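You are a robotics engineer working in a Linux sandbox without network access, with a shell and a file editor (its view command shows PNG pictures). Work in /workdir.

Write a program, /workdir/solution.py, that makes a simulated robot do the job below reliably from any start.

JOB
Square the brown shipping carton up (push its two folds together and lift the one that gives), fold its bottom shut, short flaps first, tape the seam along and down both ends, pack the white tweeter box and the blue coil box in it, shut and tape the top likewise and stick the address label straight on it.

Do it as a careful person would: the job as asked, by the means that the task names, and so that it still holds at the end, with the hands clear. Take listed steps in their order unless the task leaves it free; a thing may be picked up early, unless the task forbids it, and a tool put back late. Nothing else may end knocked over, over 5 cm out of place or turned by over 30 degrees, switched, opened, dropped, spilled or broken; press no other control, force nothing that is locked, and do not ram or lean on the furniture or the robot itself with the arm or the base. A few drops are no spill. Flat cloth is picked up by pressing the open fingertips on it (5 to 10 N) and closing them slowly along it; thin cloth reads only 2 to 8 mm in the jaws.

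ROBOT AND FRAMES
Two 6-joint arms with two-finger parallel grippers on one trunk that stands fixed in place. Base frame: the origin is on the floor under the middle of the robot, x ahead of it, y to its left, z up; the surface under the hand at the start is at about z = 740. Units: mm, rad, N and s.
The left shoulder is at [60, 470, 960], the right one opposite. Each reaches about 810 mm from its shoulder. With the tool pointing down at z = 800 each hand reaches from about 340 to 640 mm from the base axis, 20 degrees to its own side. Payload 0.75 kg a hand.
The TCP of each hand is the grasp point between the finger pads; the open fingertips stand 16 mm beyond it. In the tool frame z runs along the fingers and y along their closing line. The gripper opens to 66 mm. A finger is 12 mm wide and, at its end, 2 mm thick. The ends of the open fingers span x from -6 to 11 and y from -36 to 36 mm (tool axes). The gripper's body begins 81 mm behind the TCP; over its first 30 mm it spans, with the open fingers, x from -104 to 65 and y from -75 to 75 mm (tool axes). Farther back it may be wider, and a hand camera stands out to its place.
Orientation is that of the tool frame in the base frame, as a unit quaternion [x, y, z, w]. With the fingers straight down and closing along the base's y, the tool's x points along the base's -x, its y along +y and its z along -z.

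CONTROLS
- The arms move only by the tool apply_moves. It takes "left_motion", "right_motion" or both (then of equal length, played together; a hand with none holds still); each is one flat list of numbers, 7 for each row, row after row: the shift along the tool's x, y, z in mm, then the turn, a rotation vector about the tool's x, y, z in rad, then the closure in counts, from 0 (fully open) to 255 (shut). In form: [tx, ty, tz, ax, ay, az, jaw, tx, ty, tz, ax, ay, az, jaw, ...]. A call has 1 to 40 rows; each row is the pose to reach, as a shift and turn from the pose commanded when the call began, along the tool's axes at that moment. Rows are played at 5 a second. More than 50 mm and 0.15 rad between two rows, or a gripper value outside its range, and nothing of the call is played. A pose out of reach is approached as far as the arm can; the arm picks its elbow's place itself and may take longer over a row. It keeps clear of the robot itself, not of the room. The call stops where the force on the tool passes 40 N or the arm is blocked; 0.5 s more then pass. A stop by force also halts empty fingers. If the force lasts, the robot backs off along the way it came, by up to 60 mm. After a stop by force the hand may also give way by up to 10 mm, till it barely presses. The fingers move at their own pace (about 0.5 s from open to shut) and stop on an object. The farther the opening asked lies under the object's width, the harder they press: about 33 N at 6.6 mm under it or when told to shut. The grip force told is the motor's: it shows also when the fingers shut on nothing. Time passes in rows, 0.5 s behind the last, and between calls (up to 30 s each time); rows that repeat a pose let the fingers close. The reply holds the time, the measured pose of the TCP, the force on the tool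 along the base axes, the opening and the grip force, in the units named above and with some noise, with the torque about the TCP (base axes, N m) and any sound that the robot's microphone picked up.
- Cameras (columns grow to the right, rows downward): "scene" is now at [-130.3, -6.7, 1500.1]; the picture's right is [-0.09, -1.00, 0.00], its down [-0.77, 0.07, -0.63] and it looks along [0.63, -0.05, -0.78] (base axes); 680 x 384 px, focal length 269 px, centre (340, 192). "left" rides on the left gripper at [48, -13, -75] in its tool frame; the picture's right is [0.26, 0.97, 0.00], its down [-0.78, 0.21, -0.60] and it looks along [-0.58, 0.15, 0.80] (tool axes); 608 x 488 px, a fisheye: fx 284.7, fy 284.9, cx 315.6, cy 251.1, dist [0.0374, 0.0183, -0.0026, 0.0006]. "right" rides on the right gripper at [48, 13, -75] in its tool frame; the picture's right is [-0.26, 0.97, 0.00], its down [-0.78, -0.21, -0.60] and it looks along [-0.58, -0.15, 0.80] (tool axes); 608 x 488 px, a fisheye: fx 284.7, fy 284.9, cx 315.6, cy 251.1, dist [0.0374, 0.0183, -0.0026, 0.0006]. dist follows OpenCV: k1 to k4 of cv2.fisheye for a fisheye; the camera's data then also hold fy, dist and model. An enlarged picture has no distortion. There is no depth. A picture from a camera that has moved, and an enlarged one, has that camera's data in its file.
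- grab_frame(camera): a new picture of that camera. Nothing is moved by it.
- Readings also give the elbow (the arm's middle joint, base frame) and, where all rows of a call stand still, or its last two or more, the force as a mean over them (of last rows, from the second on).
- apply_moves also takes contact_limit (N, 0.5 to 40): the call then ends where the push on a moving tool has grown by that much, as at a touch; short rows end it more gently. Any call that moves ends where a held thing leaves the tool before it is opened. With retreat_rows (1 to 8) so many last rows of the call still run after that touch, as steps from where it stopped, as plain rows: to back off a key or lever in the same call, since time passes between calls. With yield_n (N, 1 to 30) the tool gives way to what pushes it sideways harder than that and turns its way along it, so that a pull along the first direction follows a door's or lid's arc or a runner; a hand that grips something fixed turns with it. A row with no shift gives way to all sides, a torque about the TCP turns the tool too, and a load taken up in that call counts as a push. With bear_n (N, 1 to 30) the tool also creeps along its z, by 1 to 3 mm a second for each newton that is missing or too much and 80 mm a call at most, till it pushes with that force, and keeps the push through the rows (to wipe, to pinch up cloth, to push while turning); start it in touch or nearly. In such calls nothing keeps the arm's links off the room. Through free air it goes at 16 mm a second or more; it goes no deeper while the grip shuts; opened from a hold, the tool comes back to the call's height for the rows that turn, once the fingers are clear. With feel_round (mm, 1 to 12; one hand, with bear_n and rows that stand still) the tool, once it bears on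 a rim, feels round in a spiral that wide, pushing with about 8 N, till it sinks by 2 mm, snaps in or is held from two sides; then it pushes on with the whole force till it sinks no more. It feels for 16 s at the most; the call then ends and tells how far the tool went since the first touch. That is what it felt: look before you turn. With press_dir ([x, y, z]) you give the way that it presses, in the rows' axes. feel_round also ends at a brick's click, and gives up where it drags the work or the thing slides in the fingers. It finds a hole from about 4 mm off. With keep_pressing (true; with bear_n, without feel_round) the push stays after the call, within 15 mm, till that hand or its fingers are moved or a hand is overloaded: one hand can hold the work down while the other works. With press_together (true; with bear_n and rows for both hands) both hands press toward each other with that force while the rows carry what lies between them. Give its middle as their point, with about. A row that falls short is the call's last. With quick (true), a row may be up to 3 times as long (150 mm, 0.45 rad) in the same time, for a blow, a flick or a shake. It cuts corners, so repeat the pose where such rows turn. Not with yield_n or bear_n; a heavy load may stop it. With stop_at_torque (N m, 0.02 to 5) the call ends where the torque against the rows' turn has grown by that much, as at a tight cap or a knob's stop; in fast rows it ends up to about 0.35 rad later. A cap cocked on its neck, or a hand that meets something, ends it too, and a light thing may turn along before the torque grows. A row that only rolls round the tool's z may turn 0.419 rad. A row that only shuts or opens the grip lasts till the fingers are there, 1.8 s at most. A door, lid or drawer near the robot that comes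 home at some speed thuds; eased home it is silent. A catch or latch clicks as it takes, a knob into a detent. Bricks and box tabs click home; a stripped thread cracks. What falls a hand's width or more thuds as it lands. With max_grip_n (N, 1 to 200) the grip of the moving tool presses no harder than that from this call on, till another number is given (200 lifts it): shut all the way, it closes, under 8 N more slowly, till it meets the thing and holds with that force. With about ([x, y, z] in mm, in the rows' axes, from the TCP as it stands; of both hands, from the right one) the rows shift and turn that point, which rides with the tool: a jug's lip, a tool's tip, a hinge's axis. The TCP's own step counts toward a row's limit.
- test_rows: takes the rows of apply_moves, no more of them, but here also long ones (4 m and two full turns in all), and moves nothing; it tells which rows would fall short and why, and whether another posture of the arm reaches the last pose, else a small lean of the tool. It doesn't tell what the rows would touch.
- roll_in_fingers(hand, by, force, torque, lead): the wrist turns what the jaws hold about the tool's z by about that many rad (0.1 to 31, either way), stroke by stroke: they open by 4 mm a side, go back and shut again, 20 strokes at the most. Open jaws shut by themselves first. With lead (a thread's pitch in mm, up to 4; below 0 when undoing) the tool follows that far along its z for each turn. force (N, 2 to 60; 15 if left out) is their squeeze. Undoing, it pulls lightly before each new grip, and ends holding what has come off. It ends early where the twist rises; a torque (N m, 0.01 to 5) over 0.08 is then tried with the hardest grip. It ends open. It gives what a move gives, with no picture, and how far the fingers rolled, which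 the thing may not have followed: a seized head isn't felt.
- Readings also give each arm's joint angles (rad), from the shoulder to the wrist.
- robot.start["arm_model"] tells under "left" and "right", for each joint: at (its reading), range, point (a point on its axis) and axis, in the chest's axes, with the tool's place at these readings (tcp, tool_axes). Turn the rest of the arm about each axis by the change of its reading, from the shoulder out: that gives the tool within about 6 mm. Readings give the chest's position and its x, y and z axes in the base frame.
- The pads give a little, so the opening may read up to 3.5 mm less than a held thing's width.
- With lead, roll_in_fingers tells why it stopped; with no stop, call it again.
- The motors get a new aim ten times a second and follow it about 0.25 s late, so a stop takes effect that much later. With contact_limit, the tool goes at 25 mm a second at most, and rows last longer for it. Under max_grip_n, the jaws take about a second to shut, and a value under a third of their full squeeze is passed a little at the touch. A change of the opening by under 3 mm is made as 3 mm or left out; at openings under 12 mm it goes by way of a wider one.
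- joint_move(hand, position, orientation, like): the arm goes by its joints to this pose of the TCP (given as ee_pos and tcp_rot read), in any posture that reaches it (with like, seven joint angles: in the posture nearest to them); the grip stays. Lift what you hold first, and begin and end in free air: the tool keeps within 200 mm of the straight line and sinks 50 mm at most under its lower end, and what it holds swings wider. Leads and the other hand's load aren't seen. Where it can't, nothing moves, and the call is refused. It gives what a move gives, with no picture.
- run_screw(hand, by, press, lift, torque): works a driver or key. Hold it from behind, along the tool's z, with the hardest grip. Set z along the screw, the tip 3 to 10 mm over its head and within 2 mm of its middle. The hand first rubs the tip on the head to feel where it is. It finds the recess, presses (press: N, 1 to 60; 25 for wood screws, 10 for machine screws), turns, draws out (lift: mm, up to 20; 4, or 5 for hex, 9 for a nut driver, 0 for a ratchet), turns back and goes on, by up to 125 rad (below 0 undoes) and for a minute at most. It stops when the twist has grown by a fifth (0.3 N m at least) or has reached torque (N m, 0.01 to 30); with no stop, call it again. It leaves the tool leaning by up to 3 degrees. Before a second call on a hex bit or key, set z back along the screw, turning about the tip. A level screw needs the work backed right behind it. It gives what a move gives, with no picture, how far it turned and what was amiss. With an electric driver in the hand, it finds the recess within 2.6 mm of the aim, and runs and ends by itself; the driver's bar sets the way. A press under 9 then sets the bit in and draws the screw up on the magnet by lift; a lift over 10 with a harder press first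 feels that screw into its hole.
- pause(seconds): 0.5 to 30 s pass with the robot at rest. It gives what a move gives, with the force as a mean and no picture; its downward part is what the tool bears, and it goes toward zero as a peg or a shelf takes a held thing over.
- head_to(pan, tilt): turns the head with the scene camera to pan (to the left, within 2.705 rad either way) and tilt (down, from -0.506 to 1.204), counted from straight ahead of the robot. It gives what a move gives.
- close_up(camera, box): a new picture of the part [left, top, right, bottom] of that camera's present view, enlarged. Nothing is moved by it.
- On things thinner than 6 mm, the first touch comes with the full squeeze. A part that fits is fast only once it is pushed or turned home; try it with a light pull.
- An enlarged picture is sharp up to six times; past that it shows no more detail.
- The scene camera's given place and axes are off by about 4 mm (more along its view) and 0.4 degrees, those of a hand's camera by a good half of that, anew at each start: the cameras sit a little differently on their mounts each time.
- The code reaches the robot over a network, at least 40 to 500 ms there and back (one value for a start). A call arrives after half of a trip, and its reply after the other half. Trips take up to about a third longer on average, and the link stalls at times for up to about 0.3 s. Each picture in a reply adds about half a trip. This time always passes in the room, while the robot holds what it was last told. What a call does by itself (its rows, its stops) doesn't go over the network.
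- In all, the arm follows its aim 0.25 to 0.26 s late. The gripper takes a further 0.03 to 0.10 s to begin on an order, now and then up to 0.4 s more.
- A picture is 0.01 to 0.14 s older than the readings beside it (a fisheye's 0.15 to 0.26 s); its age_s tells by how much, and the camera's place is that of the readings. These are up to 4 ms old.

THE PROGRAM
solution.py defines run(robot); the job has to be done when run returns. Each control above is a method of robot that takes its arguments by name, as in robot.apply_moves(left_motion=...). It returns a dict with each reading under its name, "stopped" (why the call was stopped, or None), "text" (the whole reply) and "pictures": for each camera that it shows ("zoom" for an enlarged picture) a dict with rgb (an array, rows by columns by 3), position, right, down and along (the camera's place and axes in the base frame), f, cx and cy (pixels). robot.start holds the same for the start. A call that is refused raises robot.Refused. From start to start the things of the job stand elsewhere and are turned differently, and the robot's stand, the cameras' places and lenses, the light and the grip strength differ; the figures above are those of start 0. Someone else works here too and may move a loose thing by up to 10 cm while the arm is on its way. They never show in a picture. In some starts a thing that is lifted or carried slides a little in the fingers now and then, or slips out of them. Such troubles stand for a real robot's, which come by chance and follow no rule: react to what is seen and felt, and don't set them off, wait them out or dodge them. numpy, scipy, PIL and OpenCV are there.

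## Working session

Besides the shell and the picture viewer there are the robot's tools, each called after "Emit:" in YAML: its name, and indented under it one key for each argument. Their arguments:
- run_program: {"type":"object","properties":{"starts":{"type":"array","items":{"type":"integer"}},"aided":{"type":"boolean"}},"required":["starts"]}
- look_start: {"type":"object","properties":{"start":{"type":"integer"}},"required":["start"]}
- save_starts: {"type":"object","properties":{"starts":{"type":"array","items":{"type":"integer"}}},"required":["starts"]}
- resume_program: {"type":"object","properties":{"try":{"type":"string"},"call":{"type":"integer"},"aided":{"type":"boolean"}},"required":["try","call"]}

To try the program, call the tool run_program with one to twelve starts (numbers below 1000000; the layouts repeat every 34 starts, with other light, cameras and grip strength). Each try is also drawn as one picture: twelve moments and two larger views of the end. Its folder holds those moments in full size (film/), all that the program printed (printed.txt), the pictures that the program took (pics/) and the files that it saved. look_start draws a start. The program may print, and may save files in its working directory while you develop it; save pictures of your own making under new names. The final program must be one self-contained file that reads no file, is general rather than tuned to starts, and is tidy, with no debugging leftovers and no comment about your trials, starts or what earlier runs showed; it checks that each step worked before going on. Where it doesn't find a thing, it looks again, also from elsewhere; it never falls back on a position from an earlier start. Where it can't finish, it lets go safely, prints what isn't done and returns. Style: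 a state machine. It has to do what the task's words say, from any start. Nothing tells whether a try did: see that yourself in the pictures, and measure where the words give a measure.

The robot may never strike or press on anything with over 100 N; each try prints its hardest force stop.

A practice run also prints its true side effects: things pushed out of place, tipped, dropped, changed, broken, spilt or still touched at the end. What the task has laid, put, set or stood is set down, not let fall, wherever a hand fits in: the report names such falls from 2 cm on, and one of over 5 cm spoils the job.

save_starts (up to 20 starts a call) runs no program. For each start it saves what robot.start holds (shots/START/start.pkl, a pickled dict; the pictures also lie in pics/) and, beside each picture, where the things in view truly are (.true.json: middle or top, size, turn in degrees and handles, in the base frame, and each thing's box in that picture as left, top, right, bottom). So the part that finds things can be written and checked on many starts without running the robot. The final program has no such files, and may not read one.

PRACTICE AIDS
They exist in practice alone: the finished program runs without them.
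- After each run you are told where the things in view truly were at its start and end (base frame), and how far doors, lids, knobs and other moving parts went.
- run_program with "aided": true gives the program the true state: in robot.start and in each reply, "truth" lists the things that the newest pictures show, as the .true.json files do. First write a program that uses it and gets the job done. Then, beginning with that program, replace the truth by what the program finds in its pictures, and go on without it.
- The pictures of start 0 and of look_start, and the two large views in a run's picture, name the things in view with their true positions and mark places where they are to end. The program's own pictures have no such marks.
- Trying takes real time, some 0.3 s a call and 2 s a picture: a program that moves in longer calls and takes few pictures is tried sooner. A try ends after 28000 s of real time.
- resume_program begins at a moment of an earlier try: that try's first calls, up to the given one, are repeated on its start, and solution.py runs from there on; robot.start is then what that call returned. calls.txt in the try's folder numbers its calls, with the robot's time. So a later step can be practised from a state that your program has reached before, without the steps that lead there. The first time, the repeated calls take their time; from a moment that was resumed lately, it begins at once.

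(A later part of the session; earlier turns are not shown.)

```bash
cd /workdir; cat src/e_scene.py
```

```text
# ---------------------------------------------------------------- the scene

CARTON, PARTS_TRAY, TAPE_GUN, FEEDER, STUCK_LABEL = 'carton', 'tray', 'tape gun', 'label feeder', 'label'
WORKPLACE = vec(440, -280, TABLE)
TABLE_TOP = Solid(WORKPLACE - Z * 50, np.eye(3), block(1000, 1400, 100), None)
ROBOT_BODY = Solid(PLATFORM - vec(300, 0, 30), np.eye(3), block(600, 1200, 60), None)
PARK = {LEFT: Pose(vec(240, 230, 1040), tool(-50), OPEN), RIGHT: Pose(vec(300, -740, 1060), tool(0), OPEN)}
OVERHEAD = {LEFT: Pose(vec(310, -40, 1020), tool(-60, 50, 180), OPEN), RIGHT: Pose(vec(380, -400, 1060), tool(20, 45, 180), OPEN)}
# Place, azimuth, tilt and roll of varied postures in which the hand cameras see the table.
POSTURES = {LEFT: [(250, 70, 940, -80, 40, 0), (360, 40, 950, -120, 40, 0), (290, 60, 920, -40, 40, 180),
                   (340, -30, 920, 10, 20, 180), (310, -30, 920, 0, 40, 0), (270, -120, 930, -90, 50, 180),
                   (420, -140, 920, -80, 50, 180)],
            RIGHT: [(270, -600, 920, 120, 30, 0), (270, -590, 900, 40, 50, 0), (350, -580, 930, 40, 40, 180),
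                    (400, -180, 950, 70, 50, 180), (340, -20, 950, -10, 0, 0), (370, -70, 920, -10, 50, 180),
                    (290, -180, 920, -20, 50, 180)]}


class Thing:
    """A model, its values as last seen or expected, and how far those beyond x, y and yaw may be off."""

    def __init__(self, model, values, spread=()):
        self.model, self.values, self.spread = model, vec(*values), vec(12, 12, 6, *spread)

    @property
    def solids(self):
        return self.model(self.values)

    @property
    def corners(self):
        return np.vstack([corners(solid) for solid in self.solids])

    @property
    def place(self):
        return at(self.values, TABLE)

    @property
    def yaw(self):
        return self.values[2]


def taped(picture, line, across):
    """Whether tape covers both sides of a line on the carton: it is of a warmer colour than the card beside it."""
    def warmth(aside):
        return sample(picture, 'warm', project(picture, np.array(line) + across * aside))

    return all((warmth(side * 10) - np.minimum(warmth(-50), warmth(50)) > 0.22).mean() > 0.8 for side in (-1, 1))


def gripper(pose):
    """The gripper as solids."""
    parts = [((-6, 0, -130), block(68, 152, 116)), ((-78, 0, -112), block(76, 44, 46))]
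    for side, pad in ((-1, -pose.gap / 2), (1, pose.gap / 2)):
        parts += [((0, pad + side * 8, -14), block(24, 16, 56)), ((0, pad + side * 17, -56), block(56, 26, 32))]
    return [Solid(pose.place + pose.axes @ vec(*offset), pose.axes, shape, None) for offset, shape in parts]


def raised(hand, pose, z, inward):
    """The pose lifted till its lowest point is at z, and drawn in: by so much, or as far as the arm's reach asks."""
    lift = max(z - hull(pose)[:, 2].min(), 0)
    w = wrist(hand, pose) + Z * lift
    if lift:
        inward = max(inward, norm(w[:2]) - np.sqrt(582 ** 2 - w[2] ** 2))
    return shifted(pose, Z * lift - unit(at(w, 0)) * inward)


def route(hand, start, goal, obstacles):
    """Poses from start to goal: up as far as needed, across by the joints, and down."""
    best = (-np.inf, None)
    ends = [(pose.place, clearance(hull(pose), obstacles)) for pose in (start, goal)]
    for (out, back), z in itertools.product(((0, 0), (70, 0), (0, 70)), (0, 830, 870, 910, 950, 990, 1030, 1070)):
        a, b = raised(hand, start, z, out), raised(hand, goal._replace(gap=start.gap), z, back)
        qa, qb = inverse(hand, a), inverse(hand, b)
        n = int(np.abs((qb - qa) * vec(2.5, 2.5, 2, 1, 1, 1)).max() / 0.11) + 1
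        path = [between(start, a, k / 4) for k in range(1, 4) if norm(a.place - start.place) > 1]
        path += [forward(hand, qa + (qb - qa) * k / n)._replace(gap=start.gap) for k in range(n + 1)]
        path += [between(b, goal, k / 4) for k in range(1, 5)]
        spare = min(min(clearance(hull(pose), obstacles) - min(28, *(c + 0.2 * norm(pose.place - p) for p, c in ends)),
                        room(hand, pose) * 5) for pose in path)
        best = max(best, (spare, path), key=lambda rated: rated[0])
        if spare > -3:
            break
    check(best[0] > -14, f'there is no free way for the {hand} hand')
    return best[1]


class Scene:
    """The things on the table, the looks that find them, and the hands' ways between them."""

    def __init__(self, rig):
        self.rig, self.things = rig, {}
        self.front, self.left, self.back = 220.0, 180.0, 590.0
        self.free_hands = HANDS

    def solids(self, *but):
        return [solid for name, thing in self.things.items() if name not in but for solid in thing.solids]

    def obstacles(self, *but):
        """The things, and what stands behind the work."""
        return self.solids(*but) + [Solid(vec(self.back + 100, -340, 880), np.eye(3), block(200, 460, 280), None)]

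    def travel(self, hand, goal, **options):
        """Takes a hand through free air to the goal; after a stop it goes on slowly."""
        arm, other = self.rig.arms[hand], self.rig.arms[HANDS[hand == LEFT]]
        for step in (40, 15, 15):
            arm.trim[:] = 0
            path = route(hand, arm.aim, goal, [TABLE_TOP, *self.obstacles(), *gripper(other.aim)])
            with contextlib.suppress(Stopped):
                self.rig.move({hand: path}, step, 0.13, **options)
                if norm(arm.lag) < 15:
                    arm.play += arm.shortfall()[0] * [[0.08], [0.2]]
                    return
                self.rig.take_over(hand)
        raise Trouble(f'the {hand} hand is held up on its way')

    def park(self, *hands):
        for hand in hands:
            arm = self.rig.arms[hand]
            if norm(arm.aim.place - PARK[hand].place) > 1:
                self.travel(hand, PARK[hand]._replace(gap=arm.aim.gap))

    def table_edge(self):
        """The strip where the table's front edge shows; it may be as brown as the card."""
        return Solid(vec(self.front - 21, WORKPLACE[1], TABLE - 1), np.eye(3), block(48, 1400, 1), 'card')

    def in_front(self, thing):
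        """What may hide the thing, or be taken for it."""
        return ([ROBOT_BODY, self.table_edge()] + [solid for other in self.things.values() if other is not thing for solid in other.solids]
                + [solid for arm in self.rig.arms.values() for solid in gripper(arm.pose._replace(gap=arm.gap))])

    def match(self, thing, pictures, reach, turns):
        """The thing's best fit: at its last place, or where its colours show near there."""
        others, guesses = self.in_front(thing), [thing.values]
        if reach:
            guesses.append(search(pictures[0], thing.model, thing.values, reach, turns, others))
        fits = [fit(lambda values: (thing.model(values), pictures), guess, thing.spread, others) for guess in guesses]
        return max(fits, key=lambda found: found.count * found.share)

    def glance(self, name, *cameras, reach=110):
        """Looks at a thing with the hands where they are; tells whether it was seen."""
        thing = self.things[name]
        found = self.match(thing, [self.rig.look(camera, thing.corners) for camera in cameras], reach, range(-30, 31, 6))
        seen = found.share > 0.55 and found.count >= 20
        if seen:
            thing.values = np.r_[found.values[:4], np.minimum(found.values[4:], 90)]      # no flap goes past level
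        return seen

    def locate(self, name):
        """Finds a thing with empty hands: where it was, else with the hands out of the way, else anywhere."""
        if not self.glance(name, SCENE):
            self.park(*self.free_hands)
            self.seek(name, self.things[name], 88)
        return self.things[name]

    def tell(self, name, things):
        """Which of these is the way that a thing stands, near its last place; gives its number."""
        picture, self.things[name] = self.rig.look(SCENE), things[0]
        for thing in things:
            thing.values = search(picture, thing.model, thing.values, 200, range(-48, 49, 8), self.in_front(things[0]))
        picture, ratings = self.rig.look(SCENE, np.vstack([thing.corners for thing in things])), []
        for thing in things:
            self.things[name] = thing
            found = self.match(thing, [picture], 30, range(-8, 9, 4))
            thing.values = found.values
            ratings.append(found.share ** 3 * found.count if found.share > 0.55 else 0)
        self.things[name] = things[np.argmax(ratings)]
        check(max(ratings), f'the {name} cannot be found')
        return np.argmax(ratings)

    def measure(self, hand, held, solids_at):
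        """Where a held thing is from the pose that the hand aims at, as the scene camera and the right one see it."""
        aim, errors = self.rig.arms[hand].aim, self.rig.arms[RIGHT].errors

        def moved(values):
            return Pose(values[:3] + matrix(values[3:6]) @ held.place, matrix(values[3:6]) @ held.axes)

        def solids(values):
            return solids_at(aim.place + aim.axes @ moved(values).place, aim.axes @ moved(values).axes)

        def model(values):
            return solids(values), [far, corrected(near, errors + np.pad(values[6:], (0, 7)))]

        far, near = self.rig.look(SCENE, skeleton(solids(np.zeros(6)))), self.rig.look(RIGHT)
        fits = (fit(model, np.eye(11)[4] * pivot, [8, 8, 8, 0.12, 0.12, 0.004] + [0.006] * 5, self.in_front(None), (40, 25, 14, 8, 5, 4))
                for pivot in (0, 0.2, -0.2, 0.4))
        found = best(fits, lambda found: found.share, 0.5)[1]
        check(found.share > 0.35 and found.count >= 20, f'the {hand} hand has lost what it held')
        return moved(found.values)

    def reach_for(self, name, planner):
        """Takes the hands to the start of the plan for a thing, and follows the thing if it is moved meanwhile."""
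        thing = self.locate(name)
        for _ in range(4):
            plan, before = planner(thing.values), thing.values
            for hand, poses in plan.items():
                self.travel(hand, poses[0], rest=4)
            if not self.glance(name, SCENE, *plan):
                self.park(*self.free_hands)
                self.locate(name)
            elif apart(thing.values, before) < 12:
                return offset(plan, dict.fromkeys(plan, at(thing.values - before, 0)))
        raise Trouble(f'the {name} does not stay in its place')

    def seek(self, name, thing, turns=180):
        """Looks for a thing all over the table: with the scene camera, then from above with the hand cameras."""
        self.things[name], last = thing, thing.values
        for camera in (SCENE, *self.free_hands):
            if camera != SCENE:
                self.travel(camera, OVERHEAD[camera])
            picture = self.rig.look(camera)
            if camera != SCENE:
                self.park(camera)
            for middle, reach in ((last, 160), (WORKPLACE, 480)):
                thing.values = search(picture, thing.model, [*middle[:2], *last[2:]], reach, range(-turns, turns, 8),
                                      self.in_front(thing))
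                if self.glance(name, SCENE, reach=25):
                    return
                thing.values = last
        raise Trouble(f'the {name} cannot be found')

    def survey(self):
        """Finds the job's things and the table's edges."""
        self.seek('blue', Thing(functools.partial(box, 'blue'), (WORKPLACE[0] - 80, 0, 0)))
        self.seek('white', Thing(functools.partial(box, 'white'), self.things['blue'].values))
        self.seek(PARTS_TRAY, Thing(tray, (self.things['blue'].values + self.things['white'].values) / 2))
        self.seek(CARTON, Thing(flat_carton, (*WORKPLACE[:2], 0)))
        self.face_carton()
        self.seek(TAPE_GUN, Thing(lying_gun, self.things[CARTON].place * vec(1, 1, 0) - Y * 320))
        self.seek(FEEDER, Thing(feeder, self.things[PARTS_TRAY].place * vec(1, 1, 0) + X * 150), 80)
        self.find_edges()

    def face_carton(self):
        """The flat carton's outline is the same either way round; the slots between its flaps tell the way."""
        carton = self.things[CARTON]
        picture = self.rig.look(SCENE, carton.corners)
        grid = np.stack(np.meshgrid(np.arange(-60.0, 61), np.r_[-115:-65:4, 65:115:4], [12.0], indexing='ij'), -1)
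        pixels = project(picture, carton.place + grid.reshape(-1, 3) @ turn(Z, carton.yaw).T)
        light = sample(picture, 'light', pixels).reshape(grid.shape[:2]).mean(1)
        if light[85:106].min() - light[70:].mean() < light[15:36].min() - light[:51].mean():
            carton.values[2] += 180
        carton.values[2] = wrap(carton.yaw + 90) - 90

    def find_edges(self):
        """How far the table's top shows toward the robot and to the left, and how far the things reach back."""
        half, cell = 130, 5
        plain = from_above(self.rig.look(SCENE), 'white', WORKPLACE, half, cell) > 0.5
        x, y = (WORKPLACE[:2] + np.arange(-half, half + 1)[:, None] * cell).T
        self.front = x[(x < 400) & (plain[:, (-760 < y) & (y < 60)].mean(1) < 0.15)].max(initial=200) + cell
        self.left = y[(y > 40) & (plain[(self.front < x) & (x < 620)].mean(0) < 0.15)].min(initial=200) - cell
        self.back = max(self.back, self.things[CARTON].corners[:, 0].max())

    def calibrate(self):
        """Fits the things' places, the joints' offsets and the cameras' mounts to pictures from many postures."""
        things, pictures = list(self.things.values()), []
        for hand in HANDS:
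            for posture in POSTURES[hand]:
                self.travel(hand, Pose(vec(*posture[:3]), tool(*posture[3:]), OPEN), rest=6)
                pictures.append(self.rig.look(hand))
            self.park(hand)
        pictures += [self.rig.look(SCENE, self.things[name].corners) for name in (CARTON, PARTS_TRAY, TAPE_GUN, FEEDER)]

        postures = sum(picture['camera'] in HANDS for picture in pictures)
        parts = np.cumsum([36, 3 * len(things)])

        def model(values):
            errors, places, play = np.split(values, parts)
            errors = dict(zip((*HANDS, SCENE), errors.reshape(3, 12)))
            play = np.pad(play.reshape(-1, 5), ((0, len(pictures) - postures), (0, 7)))
            return ([solid for thing, own in zip(things, places.reshape(-1, 3)) for solid in thing.model(own)],
                    [corrected(picture, errors[picture['camera']] + own) for picture, own in zip(pictures, play)])

        arm = np.r_[np.radians([0.7, 0.7, 0.7, 2, 1.5, 2.5]), [2.5] * 3, [0.0045] * 3]
        head = np.r_[[1e-6] * 6, [4] * 3, [0.005] * 3]
        found = fit(model, np.r_[np.zeros(36), np.ravel([thing.values for thing in things]), np.zeros(5 * postures)],
                    np.r_[arm, arm, head, [12, 12, 3] * len(things), [0.002] * 5 * postures], (), (30, 20, 12, 8, 5, 4))
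        check(found.share > 0.6, 'the pictures do not agree')
        for hand, errors in zip(HANDS, found.values[:24].reshape(2, 12)):
            self.rig.arms[hand].recalibrate(errors)
        self.rig.head_errors = found.values[24:36]
        for thing, values in zip(things, found.values[36:parts[1]].reshape(-1, 3)):
            thing.values = values
```

```bash
cd /workdir; cat src/f_plans.py src/g_planner.py
```

```text
# ---------------------------------------------------------------- plans
# A plan gives each hand its poses, the first of them in free air. A carton's u points to the right.

def part(plan, first, last=None):
    return {hand: poses[first:last] for hand, poses in plan.items()}


def offset(plan, shifts):
    return {hand: [shifted(pose, shifts.get(hand, 0)) for pose in poses] for hand, poses in plan.items()}


def drawn_back(pose):
    return shifted(pose, Z * 20 - pose.axes[:, 2] * 40)


def rim_plan(start, goal, tilt, roll):
    """The left hand takes the tray by its left rim and slides it to the goal."""
    side = 90 * round((90 - start[2]) / 90)

    def grip(values, up, gap):
        out = heading(values[2] + side) * (TRAY[side % 180 // 90] / 2 - 4)
        return put(at(values, TABLE + up) + out, tool(values[2] + side + 180, tilt, roll), gap)

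    return {LEFT: [grip(start, 90, 17), grip(start, 25, 17), grip(start, 12, 17), grip(goal, 12, 0), grip(goal, 90, 17)]}


def drag_plan(hand, start, goal, point, toward, tilt, roll):
    """Shut fingertips press on a point of the flat carton and slide it; they go on a little for what they trail."""
    path = [Frame(start + (goal - start) * share)(*point) for share in np.linspace(0, 1, 7)]
    path.append(path[-1] + (path[-1] - path[-2]) * 9 / max(norm(path[-1] - path[-2]), 2))
    stations = [(path[0], 90), (path[0], 22), *((place, 12) for place in path), (path[-1], 90)]
    return {hand: [put(place + Z * up, tool(toward, tilt, roll), 0) for place, up in stations]}


def opened(flat, shear):
    """The values of the lying tube that the flat carton opens into."""
    return vec(*Frame(flat)(-75)[:2], flat[2], shear)


def fold_pad(frame, along, up):
    """The open right hand, with the edge of its outer pad at this point of the lying carton's midline."""
    return put(frame(along, 0, up), turn(frame.v, 14) @ tool(frame.yaw + 90), OPEN, vec(0, -33, 16))


def on_arc(frame, shear, push, up=0.0):
    """The pad at the rising fold, pushing toward the other one."""
    return fold_pad(frame, LENGTH / 2 + 2 + WIDTH * cos(shear) - push, 3 + WIDTH * sin(shear) + up)


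def square_plan(lying, swing, tilt):
    """The left fingertips come down behind the left fold, and the right pad beside the right one, to raise it."""
    frame, shear = Frame(lying), lying[3]
    axes, slide = flush(frame.yaw + swing, tilt, frame.u), np.clip(frame.yaw + 63, -20, 20) / 2
    return {LEFT: [put(frame(-LENGTH / 2 - back, slide, up), axes, 0) for back, up in ((25, 90), (9, 9), (7, 0), (7, 0))],
            RIGHT: [on_arc(frame, shear, -8, 87), on_arc(frame, shear, -8, 6), on_arc(frame, 60, 5), on_arc(frame, 132, 3)]}


def raise_plan(lying, goal, on_flaps, swing, tilt):
    """The right hand takes the lying tube by its upper long flap, turns that end up, and stands it at the goal."""
    start, end = Frame(lying), Frame(goal)

    def pinch(across, up, gap):
        return put(start(WIDTH * cos(lying[3]) / 2, across, WIDTH + 3 + up), tool(start.yaw + 90, tilt, -90) @ turn(Y, swing), gap)

    def hang(up, lean):
        return put(end(0, WIDTH / 2, wall_middle(on_flaps) - TABLE + 88 + up), tool(end.yaw + 90, lean, -90) @ turn(Y, swing), 0)

    held = pinch(-92, 22, 0)
    lifted = shifted(held, Z * (hang(75, 0).place[2] - held.place[2]) * 0.75)
    return {RIGHT: [pinch(-135, 70, OPEN), pinch(-143, 0, OPEN), pinch(-88, 0, OPEN), held,
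                    between(lifted, hang(75, -8), 0.3), hang(75, -8), hang(40, -5), hang(0, -5), hang(90, 0)]}


def short_flap_plan(carton, on_flaps, tilt):
    """Each hand's inner finger folds a short flap in; then the fingers close over flap and wall to crease it."""
    frame, hinge = Frame(carton), wall_middle(on_flaps) - TABLE + SHORT_HINGE
    stations = [(-25, 120, OPEN), (-16, 56, OPEN)]
    stations += [(54 * sin(a) - 2 * cos(a), 54 * cos(a) + 2 * sin(a), OPEN) for a in (*range(0, 121, 15), 130)]
    stations += [(26, -36, 30), (16, -36, 20), (42, -30, OPEN), (50, 10, OPEN), (45, 110, OPEN)]
    plan = {}
    for hand, side, lean in ((LEFT, -1, tilt), (RIGHT, 1, 12)):
        axes = turn(frame.u, 12) @ tool(frame.yaw + 90 + 90 * side, lean, 90 * side)
        inner = -np.sign(axes[:, 1] @ frame.u) * side
        plan[hand] = [put(frame(side * (LENGTH / 2 - inward), 15, hinge + up), axes, gap, TIP + Y * inner * gap / 2)
                      for inward, up, gap in stations]
    return plan


def hold_pose(carton, on_flaps, up, along=-78.0, across=0.0, gap=60):
    """The left hand over the long flaps."""
    frame = Frame(carton)
    return put(frame(along, across, wall_middle(on_flaps) - TABLE + LONG_HINGE + up), tool(frame.yaw, 40, 180), gap)


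def long_flap_plan(carton, on_flaps):
    """The left hand folds the near long flap and the right hand the far one, opposite each other."""
    frame, hinge = Frame(carton), wall_middle(on_flaps) - TABLE + LONG_HINGE
    stations = [(106, 115), (106, 58), (84, 58), (62, 56), (42, 50), (28, 34), (22, 15), (24, 0)]
    return {LEFT: [hold_pose(carton, on_flaps, up, -48, -across, 0) for across, up in stations],
            RIGHT: [put(frame(-62, across, hinge + up), tool(frame.yaw + 180, 30, 180), 0) for across, up in stations]}


def carry_plan(start, goal, up, lean, swing, roll):
    """Both hands' shut tips squeeze the standing carton and slide it from start to goal. The tools lean off their
    walls, and swing by so much at most toward an easy azimuth."""
    side = 90 * round((-72 - (start[2] + goal[2]) / 2) / 90)
    stations = [(start, 195, 24), (start, up, 14)]
    stations += [(start + (goal - start) * gone, up, 0) for gone in np.linspace(0, 1, 7)]
    stations += [(goal, up, 16), (goal, 195, 24)]
    plan = {LEFT: [], RIGHT: []}
    for values, height, gap in stations:
        for hand, inward, easy in ((LEFT, values[2] + side, -75), (RIGHT, values[2] + side + 180, 120)):
            point = at(values, TABLE + height) - heading(inward) * ((WIDTH if side % 180 else LENGTH) / 2 + CARD + gap)
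            swung = np.clip(wrap(easy - inward), -swing, swing)
            axes = flush(inward + swung, np.degrees(np.arcsin(sin(lean) / cos(swung))), heading(inward))
            plan[hand].append(put(point, axes @ turn(Z, roll), 0))
    return plan


def tip_plan(carton, lying, lean, first, roll):
    """Both hands squeeze the short walls near the robot, and lay the carton over on its far wall. The tools turn
    along about its length, from the angle `first`."""
    start, end = Frame(carton), Frame(lying)
    top = wall_middle(True) - TABLE

    def pair(angle, gap, up):
        share = angle / 90
        foot = start(0, WIDTH / 2 + 1) * (1 - share) + end(0, -top) * share
        frame = Frame([*foot[:2], start.yaw + (end.yaw - start.yaw) * share])
        across, height = -137 * cos(angle) + (top + 6) * sin(angle), 137 * sin(angle) + (top + 6) * cos(angle)
        return {hand: put(frame(side * (LENGTH / 2 + CARD + gap), across, height + up),
                          turn(frame.u, first - min(angle, 60)) @ tool(frame.yaw + 90 + 90 * side, lean, roll), 0)
                for hand, side in ((LEFT, -1), (RIGHT, 1))}

    poses = [pair(0, 24, 70), pair(0, 14, 0), pair(0, 0, 0), *(pair(a, 0, 9) for a in (5, 15, 30, 45, 60, 75)),
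             pair(90, 0, -3), pair(90, 16, -3), pair(90, 24, 60)]
    return {hand: [both[hand] for both in poses] for hand in HANDS}


def gun_plan(values):
    """The right hand takes the gun by its handle and raises it, drawing its roller along the table, till it hangs in line."""
    frame, draw = Frame(values), np.clip(norm((values - SHOULDER[RIGHT])[:2]) - 280, 30, 170)
    arc = [Pose(frame(245 - 245 * cos(rise) + 26 * sin(rise) - draw * min(rise / 40, 1), 0, 245 * sin(rise) + 26 * cos(rise)),
                tool(frame.yaw, tilt), 0) for rise, tilt in ((0, 0), (15, 0), (30, 5), (40, 20), (48, 41), (62, 28), (76, 13))]
    return {RIGHT: [shifted(arc[0], Z * 90, OPEN), shifted(arc[0], 0, OPEN), *arc[1:], shifted(arc[-1], Z * 40),
                    Pose(vec(430, -560, 1130), tool(frame.yaw, 10), 0)]}


def roller_plan(carton, on_flaps, held, stations):
    """The right hand with the gun; each station: the roller's place along the seam and over the top, the gun's lean."""
    frame, poses = Frame(carton), []
    for along, up, lean in stations:
        x = -Z * cos(lean) - frame.u * sin(lean)
        axes = np.stack([x, np.cross(frame.v, x), frame.v], 1) @ held.axes.T
        poses.append(put(frame(along, 0, wall_middle(on_flaps) - TABLE + LONG_HINGE + 1.5 + up), axes, 0, held.place))
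    return {RIGHT: poses}


def pack_plan(name, values, carton, floor, tilt, side):
    """The right hand takes a box across its width, and sets it down in the middle of the carton."""
    frame, grip = Frame(carton), BOXES[name][2] - 20
    take, leave = tool(values[2] + side, tilt), tool(frame.yaw + 90, tilt)
    over = wall_middle(False) + LONG_HINGE + FLAP + grip + 32
    away = at(values, TABLE) - frame.middle
    beside = frame.middle + unit(away) * min(norm(away), 220)
    return {RIGHT: [*(put(at(values, TRAY_FLOOR + grip + up), take, gap) for up, gap in ((75, OPEN), (0, OPEN), (60, 0))),
                    put(at(beside, over), take, 0),
                    *(put(at(frame(0, 20), z), leave, 0) for z in (over, floor + grip + 20, floor + grip - 3))]}


def peel_plan(values, swing, roll, tilt):
    """The left hand pinches the label's free end and lifts it off the feeder."""
    frame = Frame(values)
    stations = [(-20, 90, 30), (-24, 12, 30), (0, 0, 30), (0, 0, 0), (-5, 20, 0), (-10, 60, 0), (-30, 140, 0)]
    return {LEFT: [put(frame(along - 43, 0, FEEDER_TOP - TABLE + up), tool(frame.yaw + swing, tilt, roll), gap)
                   for along, up, gap in stations]}


def pinched(swing, roll):
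    """The label's middle and axes in the tool's axes, as that pinch takes it."""
    axes = turn(Y, -swing * roll / 90) @ np.stack([Z, X, Y], 1)
    return Pose(TIP + axes[:, 0] * 43, axes)


def label_spot(carton):
    return vec(*Frame(carton)(0, -22)[:2], carton[2])


def lay_plan(spot, held, roll, tilt):
    """The left hand lays the label down straight, from its far end on, lets go and draws back."""
    frame, top = Frame(spot), wall_middle(False) - TABLE + LONG_HINGE + 2
    axes = tool(frame.yaw, tilt, roll) @ turn(Y, np.degrees(np.arctan(held.axes[2, 1] / held.axes[0, 1])))
    stations = [(-15, 100, 0), (-15, 75, 0), (-27, 50, 0), (-37, 30, 0), (-41, 15, 0), (-43, 7, 0),
                (-43, 9, 10), (-52, 10, 10), (-65, 12, 10), (-80, 25, 10), (-90, 70, 10)]
    pinched = TIP + X * (held.place - held.axes[:, 0] * 43)[0]
    return {LEFT: [put(frame(along, 0, top + up), axes, gap, pinched) for along, up, gap in stations]}


def view_pose(carton, on_flaps):
    """The right hand's camera looks along the carton's top, and at its right end."""
    frame = Frame(carton)
    return put(frame(215, 0, wall_middle(on_flaps) - TABLE + LONG_HINGE + 75), tool(frame.yaw + 180, 5), OPEN)


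def dab_pose(spot, along, up):
    """The half open right fingertips over the label."""
    frame = Frame(spot)
    return put(frame(along, 0, wall_middle(False) - TABLE + LONG_HINGE + 2 + up), tool(frame.yaw + 180, 25, 180), 46)


# ---------------------------------------------------------------- choosing spots and postures

IN_LINE = Pose(vec(4, -37, 242), np.stack([Z, Y, -X], 1))     # the roller and the gun's axes, in the tool's axes
ROLLER_WAY = [(80, 60, 35), (-20, 45, 25), (-20, 30, 22), (-20, -3, 22), (124, -3, 22), (132, 25, 45), (145, 0, 80),
              (138, -13, 80), (105, -13, 80), (105, -32, 80), (105, 25, 80), (150, 35, 70), (235, 10, 35)]


def grid(*ranges):
    return [vec(*values) for values in itertools.product(*ranges)]


def nearest(spots, values):
    return sorted(spots, key=lambda spot: apart(spot, values))


FLAP_PINCHES = [(0, 50), (12, 50), (24, 50), (33, 45)]
PRESS_POINTS = grid((-155, -80, 0, 80, 155), (-95, 0, 95))
FLAT_SPOTS = grid(range(350, 480, 20), range(-400, -230, 30), [0])
WORK_SPOTS = nearest(grid(range(312, 400, 12), range(-220, -130, 10), (-85, -92, -99)), vec(345, -185, -92))
LABEL_SPOTS = nearest(grid(range(330, 380, 15), (-160, -180, -200), (-100, -90, -80, -70)), WORK_SPOTS[0])
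TURNING_SPOTS = grid((335, 360, 385), (-190, -220, -250), [0])


def body(carton):
    """The standing carton as one solid."""
    return placed(carton, TABLE, [((0, 0, 90), block(LENGTH + 2 * CARD, WIDTH + 2 * CARD, 180), None)])


class Planner:
    """Chooses where the work is done and how the hands are held. Ratings count degrees, or steps of 2 mm."""

    def __init__(self, scene):
        self.scene = scene

    def spare(self, plan, *but):
        """The least room along a plan: for the joints, and between the hands and all but the named things."""
        points = np.vstack([hull(pose) for poses in plan.values() for pose in filled(poses)])
        return min(ease(plan), clearance(points, self.scene.obstacles(*but)) / 2)

    def free(self, solids, *but):
        """The room between these solids and the robot, or all but the named things."""
        others, points = self.scene.obstacles(*but), skeleton(solids)
        return min(clearance(points, [*others, ROBOT_BODY]), clearance(skeleton(others), solids)) / 2

    def suit(self, planner, options, *but):
        """The plan in which each hand has the option that suits it; with its rating."""
        plans = [planner(*option) for option in options]
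        rated = {hand: best((plan[hand] for plan in plans), lambda poses: self.spare({hand: poses}, *but)) for hand in plans[0]}
        return min(rating for rating, _ in rated.values()), {hand: poses for hand, (_, poses) in rated.items()}

    def sliding(self, start, goal):
        options = itertools.product((15, 22), (90, -90))
        return self.suit(functools.partial(rim_plan, start, goal), options, PARTS_TRAY, *BOXES)

    def dragging(self, start, goal):
        """The right hand slides the flat carton; to turn it, both hands press on it as far apart as they can."""
        def pressing(hand, points):
            options = itertools.product(points, (-60, -85) if hand == LEFT else (80,), (35, 43), (90, -90))
            plans = (drag_plan(hand, start, goal, *option) for option in options)
            return best(plans, lambda plan: self.spare(plan, CARTON), 5)

        if abs(goal[2] - start[2]) < 5:
            return pressing(RIGHT, [vec(0, 0)])
        frames = [Frame(start + (goal - start) * share) for share in (0, 0.33, 0.66, 1)]
        points = [point for point in PRESS_POINTS if min(frame(*point)[0] for frame in frames) > max(self.scene.front + 15, 255)]
        near = min(points, key=lambda point: max(norm(frame(*point) - SHOULDER[LEFT]) for frame in frames), default=vec(0, 0))
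        left = pressing(LEFT, [near])
        if left[0] < 0:
            return left
        right = pressing(RIGHT, sorted((point for point in points if 170 < norm(point - near) < 320), key=lambda point: -norm(point - near)))
        return min(left[0], right[0]), {**left[1], **(right[1] or {})}

    def squaring(self, lying):
        return self.suit(functools.partial(square_plan, lying), itertools.product((0, 20, 35), (41, 35)), CARTON)

    def raising(self, lying, goal, on_flaps):
        return self.suit(functools.partial(raise_plan, lying, goal, on_flaps), FLAP_PINCHES, CARTON)

    def short_flaps(self, carton, on_flaps):
        return self.suit(functools.partial(short_flap_plan, carton, on_flaps), [(28,), (35,)], CARTON)

    def long_flaps(self, carton, on_flaps):
        return self.suit(functools.partial(long_flap_plan, carton, on_flaps), [()], CARTON)

    def carrying(self, start, goal, on_flaps):
        options = itertools.product((33, 44), (0, 30), (0, 180))
        return self.suit(functools.partial(carry_plan, start, goal, 120 if on_flaps else 85), options, CARTON)

    def tipping(self, carton, lying):
        options = itertools.product((33, 38), (45, 30, 15, 5), (90, -90))
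        return self.suit(functools.partial(tip_plan, carton, lying), options, CARTON)

    def arming(self, values):
        return self.suit(functools.partial(gun_plan, values), [()], TAPE_GUN)

    def packing(self, name, values, carton, floor):
        options = itertools.product((20, 15), (90, -90))
        return self.suit(functools.partial(pack_plan, name, values, carton, floor), options, CARTON, PARTS_TRAY, *BOXES)

    def peeling(self, values, swing, roll):
        return self.suit(functools.partial(peel_plan, values, swing, roll), [(55,), (47,), (40,)], FEEDER)

    def stands(self, carton):
        """The room for the standing carton; it may overhang the table a little."""
        return min(self.free(body(carton), CARTON), (carton[0] - self.scene.front - 35) / 2)

    def tray_room(self, start, goal):
        def ratings():
            extent = skeleton(tray(goal))
            yield min(self.scene.left + 45 - extent[:, 1].max(), extent[:, 0].min() - self.scene.front + 45) / 2
            for share in (1, 0.66, 0.33):
                yield self.free(tray(start + (goal - start) * share), PARTS_TRAY, *BOXES) * 2
            yield self.sliding(start, goal)[0]

        return least(ratings())

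    def tray_away(self, start):
        """The spot farthest to the left that the tray can be slid to."""
        far = 15 - skeleton(tray(start))[:, 1].min()
        spots = [start + vec(x, y, 0) for y in np.arange(far, 20, -12) for x in (0, -20)]
        rating, spot = best(spots, lambda goal: self.tray_room(start, goal), 6)
        return spot if rating > 0 else start

    def pinch_room(self, lying):
        return best(FLAP_PINCHES, lambda pinch: ease(part(raise_plan(lying, lying, True, *pinch), 0, 4)))[0]

    def flat_room(self, flat):
        """The room to square the flat carton at this spot, and to take it up from there. The left arm is a firm stop
        only along its reach."""
        def ratings():
            yield 31 - abs(flat[2] - azimuth(Frame(flat)(-FLAT_LENGTH / 2) - SHOULDER[LEFT]))
            yield (flat[0] - self.scene.front - 70) / 2
            yield self.free(flat_carton(flat), CARTON)
            yield self.free(lying_carton(opened(flat, 134)), CARTON)
            yield self.pinch_room(opened(flat, 90))
            yield self.squaring(opened(flat, 0))[0]

        return least(ratings())

    def flat_spot(self, flat):
        spots = grid(range(330, 480, 20), range(-420, -260, 20), (-88, -80, -72, -64, flat[2]))
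        return choose(nearest(spots, flat), self.flat_room, 'square the carton')

    def work_room(self, carton, on_flaps):
        """The room to fold and tape the carton at this spot."""
        def ratings():
            yield 30 - abs(carton[2] + 90)
            yield self.stands(carton)
            yield self.long_flaps(carton, on_flaps)[0]
            yield self.short_flaps(carton, on_flaps)[0]
            for pivot in (turn(Y, -2), turn(Y, 13)):
                yield ease(roller_plan(carton, on_flaps, Pose(pivot @ IN_LINE.place, pivot @ IN_LINE.axes), ROLLER_WAY))

        return least(ratings())

    def standing_spot(self, lying, on_flaps):
        """Where the lying carton is stood: at the next work's spot, or as near to that as the hand carries it."""
        wanted = vec(max(345, self.scene.front + 60), -290, -90)
        if on_flaps:
            wanted = choose(WORK_SPOTS, lambda spot: self.work_room(spot, True), 'fold and tape the carton')
        spots = [wanted] + nearest(grid(range(325, 400, 20), range(-290, -170, 20), [-90]), wanted)
        return choose(spots, lambda spot: least((self.stands(spot), self.raising(lying, spot, on_flaps)[0])), 'stand the carton up', 3)

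    def stroke(self, start, goal, spots, model, planner):
        """Where the carton's next move ends: at the goal, else turned as far as can be, at a spot to go on from."""
        def ratings(begin, end):
            yield (end[0] - self.scene.front - 35) / 2
            for share in (1, 0.75, 0.5, 0.25):
                yield self.free(model(begin + (end - begin) * share), CARTON) * 2 + leeway
            yield planner(begin, end)[0]

        def rating(end):
            rated = least(ratings(start, end))
            if rated < 0 or end is goal:
                return rated + 2 * (rated > 0)
            onward = goal if abs(goal[2] - end[2]) < 1 else end + Z * np.clip(goal[2] - end[2], -30, 30)
            return min(rated, max(least(ratings(end - Z * way * 3, onward)), 0.1))

        turning, leeway = abs(goal[2] - start[2]), max(0, 6 - self.free(model(start), CARTON) * 2)
        way = np.sign(goal[2] - start[2])
        ends = [at(spot, start[2] + way * angle) for angle in (*np.arange(min(turning, 100), 0, -10), 0) for spot in nearest(spots, goal)]
        return choose([goal] * int(turning < 95) + [end for end in ends if apart(end, start) > 20], rating, 'move the carton', 3)

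    def lying_spot(self, carton):
        """Where the carton is laid over, to be taken up by its other end; with that spot's rating."""
        def ratings(lying):
            yield (lying[0] - self.scene.front - 105) / 2
            yield self.free(lying_carton(lying, True), CARTON)
            yield self.pinch_room(lying)
            yield self.tipping(carton, lying)[0]

        spots = nearest(grid(range(340, 460, 20), range(-240, -150, 20), (-90, -100)), carton + X * 60)
        return best((np.r_[spot, 90] for spot in spots[:25]), lambda spot: least(ratings(spot)), 4)

    def laying(self, spot, held, roll):
        return best((lay_plan(spot, held, roll, tilt) for tilt in (49, 54, 43)), ease, 2)

    def labelling(self, carton, pinches):
        """The pinch with room to lay the label on the carton, even if it turns in the fingers; with its rating."""
        def ratings(swing, roll):
            for slip in (-4, 4, -13, 13):
                rating = self.laying(label_spot(carton), pinched(swing + slip, roll), roll)[0] + 3
                yield rating if abs(slip) < 5 else max(rating, 0.5)

        return best(pinches, lambda pinch: least(ratings(*pinch)), 4)

    def pinches(self, feeder):
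        """The straightest ways, as swing and roll, to take the label."""
        pinches = itertools.product((0, -10, 10, -20, -30), (90, -90))
        return list(itertools.islice((pinch for pinch in pinches if self.peeling(feeder, *pinch)[0] > 3), 4))

    def tray_near(self, start, carton):
        """The nearest spot for the tray at which the right hand can take the boxes that are left."""
        def ratings(goal):
            for name in set(BOXES) & set(self.scene.things):
                rating, plan = self.packing(name, self.scene.things[name].values + goal - start, carton, TABLE)
                yield min(rating, clearance(np.vstack([hull(pose) for pose in filled(plan[RIGHT][:4])]), body(carton)) / 2)
            if goal is not start:
                yield self.tray_room(start, goal)

        spots = nearest([start + vec(x, y, 0) for y in range(-240, 100, 15) for x in (0, -20, -40)], start)
        return choose([start, *spots], lambda goal: least(ratings(goal)) + 3 * (goal is start), 'take the boxes', 5)
```

```bash
cd /workdir; sed -n 1,250p src/h_job.py
```

```text
# ---------------------------------------------------------------- the job

STEPS = SQUARE, BOTTOM, PACK, TOP, STICK, TIDY = ('square the carton', 'shut the bottom', 'pack the boxes', 'shut the top',
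                                                  'stick the label on straight', 'put the tray back')
TRIES = 4
# After trouble a state begins anew, or these earlier ones do.
FALLBACK = {**dict.fromkeys(('push_open', 'take_fold', 'raise_fold', 'overbend', 'stand_up', 'lay_over'), 'find_carton'),
            **dict.fromkeys(('take_gun', 'tape', 'check_tape'), 'hold_flaps'), 'fold_long': 'fold_short'}


class Job:
    """The state machine. Each state does one step, checks it and returns the next state; after trouble the hands
    let go and the state begins anew, with a fresh look."""

    def __init__(self, robot):
        self.rig = Rig(robot)
        self.scene = Scene(self.rig)
        self.planner = Planner(self.scene)
        self.things, self.arms = self.scene.things, self.rig.arms
        self.on_flaps = True            # the carton stands on its top flaps while its bottom is shut
        self.halves = 0                 # how many halves of the seam are taped
        self.packed = []
        self.tray_home = self.gun_home = self.held_gun = self.pinch = None
        self.done = set()

    def run(self, state):
        failures = collections.Counter()
        while state:
            step = state.__name__, self.on_flaps, self.halves, len(self.packed)
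            try:
                state = state()
            except Trouble as trouble:
                failures[step] += 1
                print(f'{state.__name__}: {trouble}')
                self.let_go()
                state = getattr(self, FALLBACK.get(state.__name__, state.__name__))
                if failures[step] == TRIES:
                    break
        with contextlib.suppress(Trouble):
            if TIDY not in self.done and self.tray_home is not None:
                self.tidy_up()
        with contextlib.suppress(Trouble):
            self.scene.park(*HANDS)
        left = [step for step in STEPS if step not in self.done]
        print(f'Not done: {", ".join(left)}.' if left else 'The job is done.')

    def let_go(self):
        """Sets down what the right hand holds; opens the fingers a little and draws the hands back."""
        right = self.arms[RIGHT]
        for _ in range(3):
            with contextlib.suppress(Trouble):
                if right.holds and self.held_gun:
                    self.rig.move({RIGHT: [drawn_back(right.pose)]})
                    self.lay_gun_down()
                elif right.holds:
                    self.rig.advance(RIGHT, -Z, 240, step=5)
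                    self.rig.grip(RIGHT, min(right.gap + 25, OPEN))
                    self.rig.shift(RIGHT, Z * 60)
        if self.held_gun:
            self.things[TAPE_GUN], self.held_gun = Thing(lying_gun, self.gun_home), None
        self.scene.free_hands = HANDS
        things = [TABLE_TOP, *self.scene.solids()]
        near = {hand: arm.pose._replace(gap=min(arm.gap + 12, OPEN)) for hand, arm in self.arms.items()
                if clearance(hull(arm.pose), things) < 40}
        for poses in (near, {hand: drawn_back(pose) for hand, pose in near.items()}) if near else ():
            with contextlib.suppress(Trouble):
                self.rig.move({hand: [pose] for hand, pose in poses.items()}, max_grip_n=200)

    # ------------------------------------------------------------ what several states need

    @property
    def carton(self):
        return self.things[CARTON].values

    @property
    def unpacked(self):
        return [name for name in BOXES if name not in self.packed]

    def lying(self, values):
        return Thing(functools.partial(lying_carton, shut=BOTTOM in self.done), values, [10])

    def standing(self, values, flaps, on_flaps):
        return Thing(functools.partial(standing_carton, on_flaps=on_flaps), [*values[:3], 90, *[flaps] * 4], [3] + [8] * 4)

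    def reach_for(self, name, planner):
        def plan_for(values):
            rating, plan = planner(values)
            check(rating > -1, f'the {name} is out of reach')
            return plan

        return self.scene.reach_for(name, plan_for)

    def locate_tray(self):
        """Finds the tray, and the boxes that it has taken along."""
        before = self.things[PARTS_TRAY].values
        values = self.scene.locate(PARTS_TRAY).values
        for name in self.unpacked:
            self.things[name].values = self.things[name].values + values - before
            self.scene.glance(name, SCENE, reach=30)
        return values

    def slide_tray(self, goal):
        """The left hand slides the tray, with what is in it, to the goal."""
        start = self.things[PARTS_TRAY].values
        if norm((goal - start)[:2]) < 12:
            return
        plan = self.reach_for(PARTS_TRAY, lambda values: self.planner.sliding(values, vec(*goal[:2], values[2])))
        self.rig.move(part(plan, 1, 2))
        self.rig.settle(LEFT)
        self.rig.move(part(plan, 2, 3), step=6)
        depth = self.rig.advance(LEFT, -Z, 22, lag=2.5, step=2)
        check(depth, 'the fingertips do not find the table')
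        self.rig.shift(LEFT, Z * 6)
        check(2 < self.rig.grip(LEFT, 0, 15) < 9, "the tray's rim was missed")
        self.rig.shift(LEFT, -Z * 5)
        self.rig.move(offset(part(plan, 3, 4), {LEFT: Z * (1 - depth)}), step=8)
        self.rig.grip(LEFT, 17)
        self.rig.move(part(plan, 4))
        self.things[PARTS_TRAY].values = vec(*goal[:2], start[2])
        for name in self.unpacked:
            self.things[name].values = self.things[name].values + at(goal - start, 0)
        self.scene.park(LEFT)
        check(norm((self.locate_tray() - goal)[:2]) < 15, 'the tray did not come along')

    def squeeze(self, plan):
        """The left hand comes to its wall, and the right one presses the carton against it; gives the rest of the plan."""
        self.rig.move(part(plan, 1, 2))
        self.rig.settle(*HANDS)
        self.rig.move({LEFT: plan[LEFT][2:3]}, step=4)
        gone = self.rig.advance(RIGHT, unit(plan[RIGHT][2].place - plan[RIGHT][1].place), 44, lag=7, against=LEFT)
        check(gone, 'the fingertips do not meet the carton')
        tips = {hand: np.array([pose.place + pose.axes @ TIP for pose in poses]) for hand, poses in plan.items()}
        ways = [unit(right - left) * (gone - 14) for left, right in zip(tips[LEFT], tips[RIGHT])]
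        return {LEFT: plan[LEFT][3:], RIGHT: [shifted(pose, -way) for pose, way in zip(plan[RIGHT], ways)][3:]}

    def bring(self, room_at, spots, what):
        """Unless there is room where the carton stands, slides and turns it, stroke by stroke, to a spot with room."""
        carrying, goal = functools.partial(self.planner.carrying, on_flaps=self.on_flaps), None
        for strokes in range(9):
            here = self.scene.locate(CARTON).values[:3]
            if room_at(here) > (0 if strokes and apart(here, goal) < 15 else 3 - strokes / 3):
                return
            if goal is None:
                if self.planner.free(body(WORK_SPOTS[0]), CARTON, FEEDER) < 12:
                    self.slide_tray(self.planner.tray_away(self.locate_tray()))
                goal = choose(spots, lambda spot: least(rating(spot) for rating in (self.planner.stands, room_at)), what)
            end = self.planner.stroke(self.carton[:3], goal, TURNING_SPOTS, body, carrying)
            plan = self.squeeze(self.reach_for(CARTON, lambda values: carrying(values[:3], end)))
            self.rig.move(part(plan, 0, -1), step=8, angle=0.07)
            self.things[CARTON].values[:3] = end
            self.rig.move(part(plan, -1), step=20)
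        raise Trouble('the carton does not come to its spot')

    def bring_to_work(self):
        self.bring(functools.partial(self.planner.work_room, on_flaps=self.on_flaps), WORK_SPOTS, 'fold and tape the carton')

    def check_shut(self, hand):
        """The long flaps are shut if the fingertips that press on them are at the height of the walls."""
        height = self.arms[hand].tip[2] - wall_middle(self.on_flaps) - LONG_HINGE
        check(-8 < height < 10, 'the long flaps do not lie shut')

    # ------------------------------------------------------------ states: squaring up

    def survey(self):
        for hand in HANDS:
            self.rig.take_over(hand)
        self.things.clear()
        self.scene.park(*HANDS)
        self.rig.turn_head(-0.35, 0.85)
        self.scene.survey()
        self.scene.calibrate()
        self.tray_home = self.scene.locate(PARTS_TRAY).values.copy()
        return self.make_room

    def make_room(self):
        self.slide_tray(self.planner.tray_away(self.locate_tray()))
        return self.lay_out

    def lay_out(self):
        """Slides the flat carton to where both hands reach its folds."""
        for strokes in range(9):
            if self.planner.flat_room(self.scene.locate(CARTON).values) > 3 - strokes / 3:
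                return self.push_open
            end = self.planner.stroke(self.carton, self.planner.flat_spot(self.carton), FLAT_SPOTS, flat_carton, self.planner.dragging)
            plan = self.reach_for(CARTON, lambda values: self.planner.dragging(values, end))
            self.rig.move(part(plan, 1, 2))
            depths = {hand: self.rig.advance(hand, -Z, 36, lag=8 if hand == LEFT else 5.5) for hand in plan}
            check(all(depths.values()), 'the fingertips do not meet the carton')
            plan = offset(plan, {hand: Z * (10 - depth) for hand, depth in depths.items()})
            self.rig.move(part(plan, 2, -1), step=8)
            self.things[CARTON].values = end
            self.rig.move(part(plan, -1), step=20)
        raise Trouble('the flat carton does not come to its spot')

    def flank(self, plan):
        """Takes the hands down beside the folds, the left one to the table."""
        self.rig.move(part(plan, 1, 2))
        self.rig.settle(*HANDS)
        check(self.rig.advance(LEFT, -Z, 21, lag=2.5), 'the left fingertips do not find the table')

    def push_open(self):
        """Pushes the folds together, and lifts the right one as it gives."""
        self.flank(self.reach_for(CARTON, lambda values: self.planner.squaring(opened(values, 0))))
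        frame, left, right = Frame(opened(self.carton, 0)), self.arms[LEFT], self.arms[RIGHT]
        check(self.rig.advance(RIGHT, -Z, 21, lag=2.5), 'the right fingertip does not find the table')
        self.rig.shift(RIGHT, Z * (right.lag[2] + 7))
        self.rig.settle(RIGHT)
        self.rig.shift(RIGHT, -frame.u * 12)
        check(self.rig.advance(RIGHT, -frame.u, 48, lag=14, stall=0.3), 'the folds were missed')
        self.rig.move({RIGHT: [shifted(right.aim, Z * 24), shifted(right.aim, Z * 27 - frame.u * 7)]}, step=4)
        fold = (left.aim.place + left.aim.axes @ TIP - frame.middle) @ frame.u
        self.things[CARTON] = self.lying([*frame(fold + LENGTH / 2 + 2)[:2], frame.yaw, 12])
        return self.raise_fold

    def take_fold(self):
        """Takes up the carton again where it has sprung back part of the way."""
        self.flank(self.reach_for(CARTON, self.planner.squaring))
        self.rig.move({RIGHT: [on_arc(Frame(self.carton), self.carton[3], push, -5) for push in (-8, 12)]}, step=4)
        return self.raise_fold

    def raise_fold(self):
        frame = Frame(self.carton)
        arc = ((20, 22), (28, 16), (36, 12), (45, 9), (55, 7), (65, 5), (76, 4), (86, 3))
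        self.rig.move({RIGHT: [on_arc(frame, shear, push) for shear, push in arc if shear >= min(self.carton[3] + 5, 86)]}, step=10)
        self.carton[3] = 86
        check(self.scene.glance(CARTON, SCENE, reach=30) and self.carton[3] > 70, 'the carton has not risen')
        return self.overbend

    def overbend(self):
        """Bends the creases well past square, and holds them there, so that they spring back to square."""
        frame = Frame(self.carton)
        check(self.rig.advance(RIGHT, -Z, 30, step=2), 'the finger does not meet the carton')
        start = self.arms[RIGHT].aim.place - on_arc(frame, self.carton[3], 0).place
        self.rig.shift(LEFT, Z * 8 - frame.u * 10)
        self.scene.park(LEFT)
        self.rig.move({RIGHT: [shifted(on_arc(frame, shear, 0), start) for shear in (*range(90, 131, 5), 132)]}, step=10)
        self.rig.wait(90)
        self.rig.move({RIGHT: [on_arc(frame, shear, 3) for shear in (128, 120, 110, 100, 95)] + [on_arc(frame, 90, -5, 70)]}, step=10)
        self.carton[3] = 90
        check(self.scene.glance(CARTON, SCENE) and abs(self.carton[3] - 90) < 6, 'the carton is not square')
        self.done.add(SQUARE)
        return self.stand_up

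    def find_carton(self):
        """Looks how the carton has come to rest, and goes on from there."""
        self.scene.park(*HANDS)
        place = self.carton[:3]
        if SQUARE not in self.done:
```

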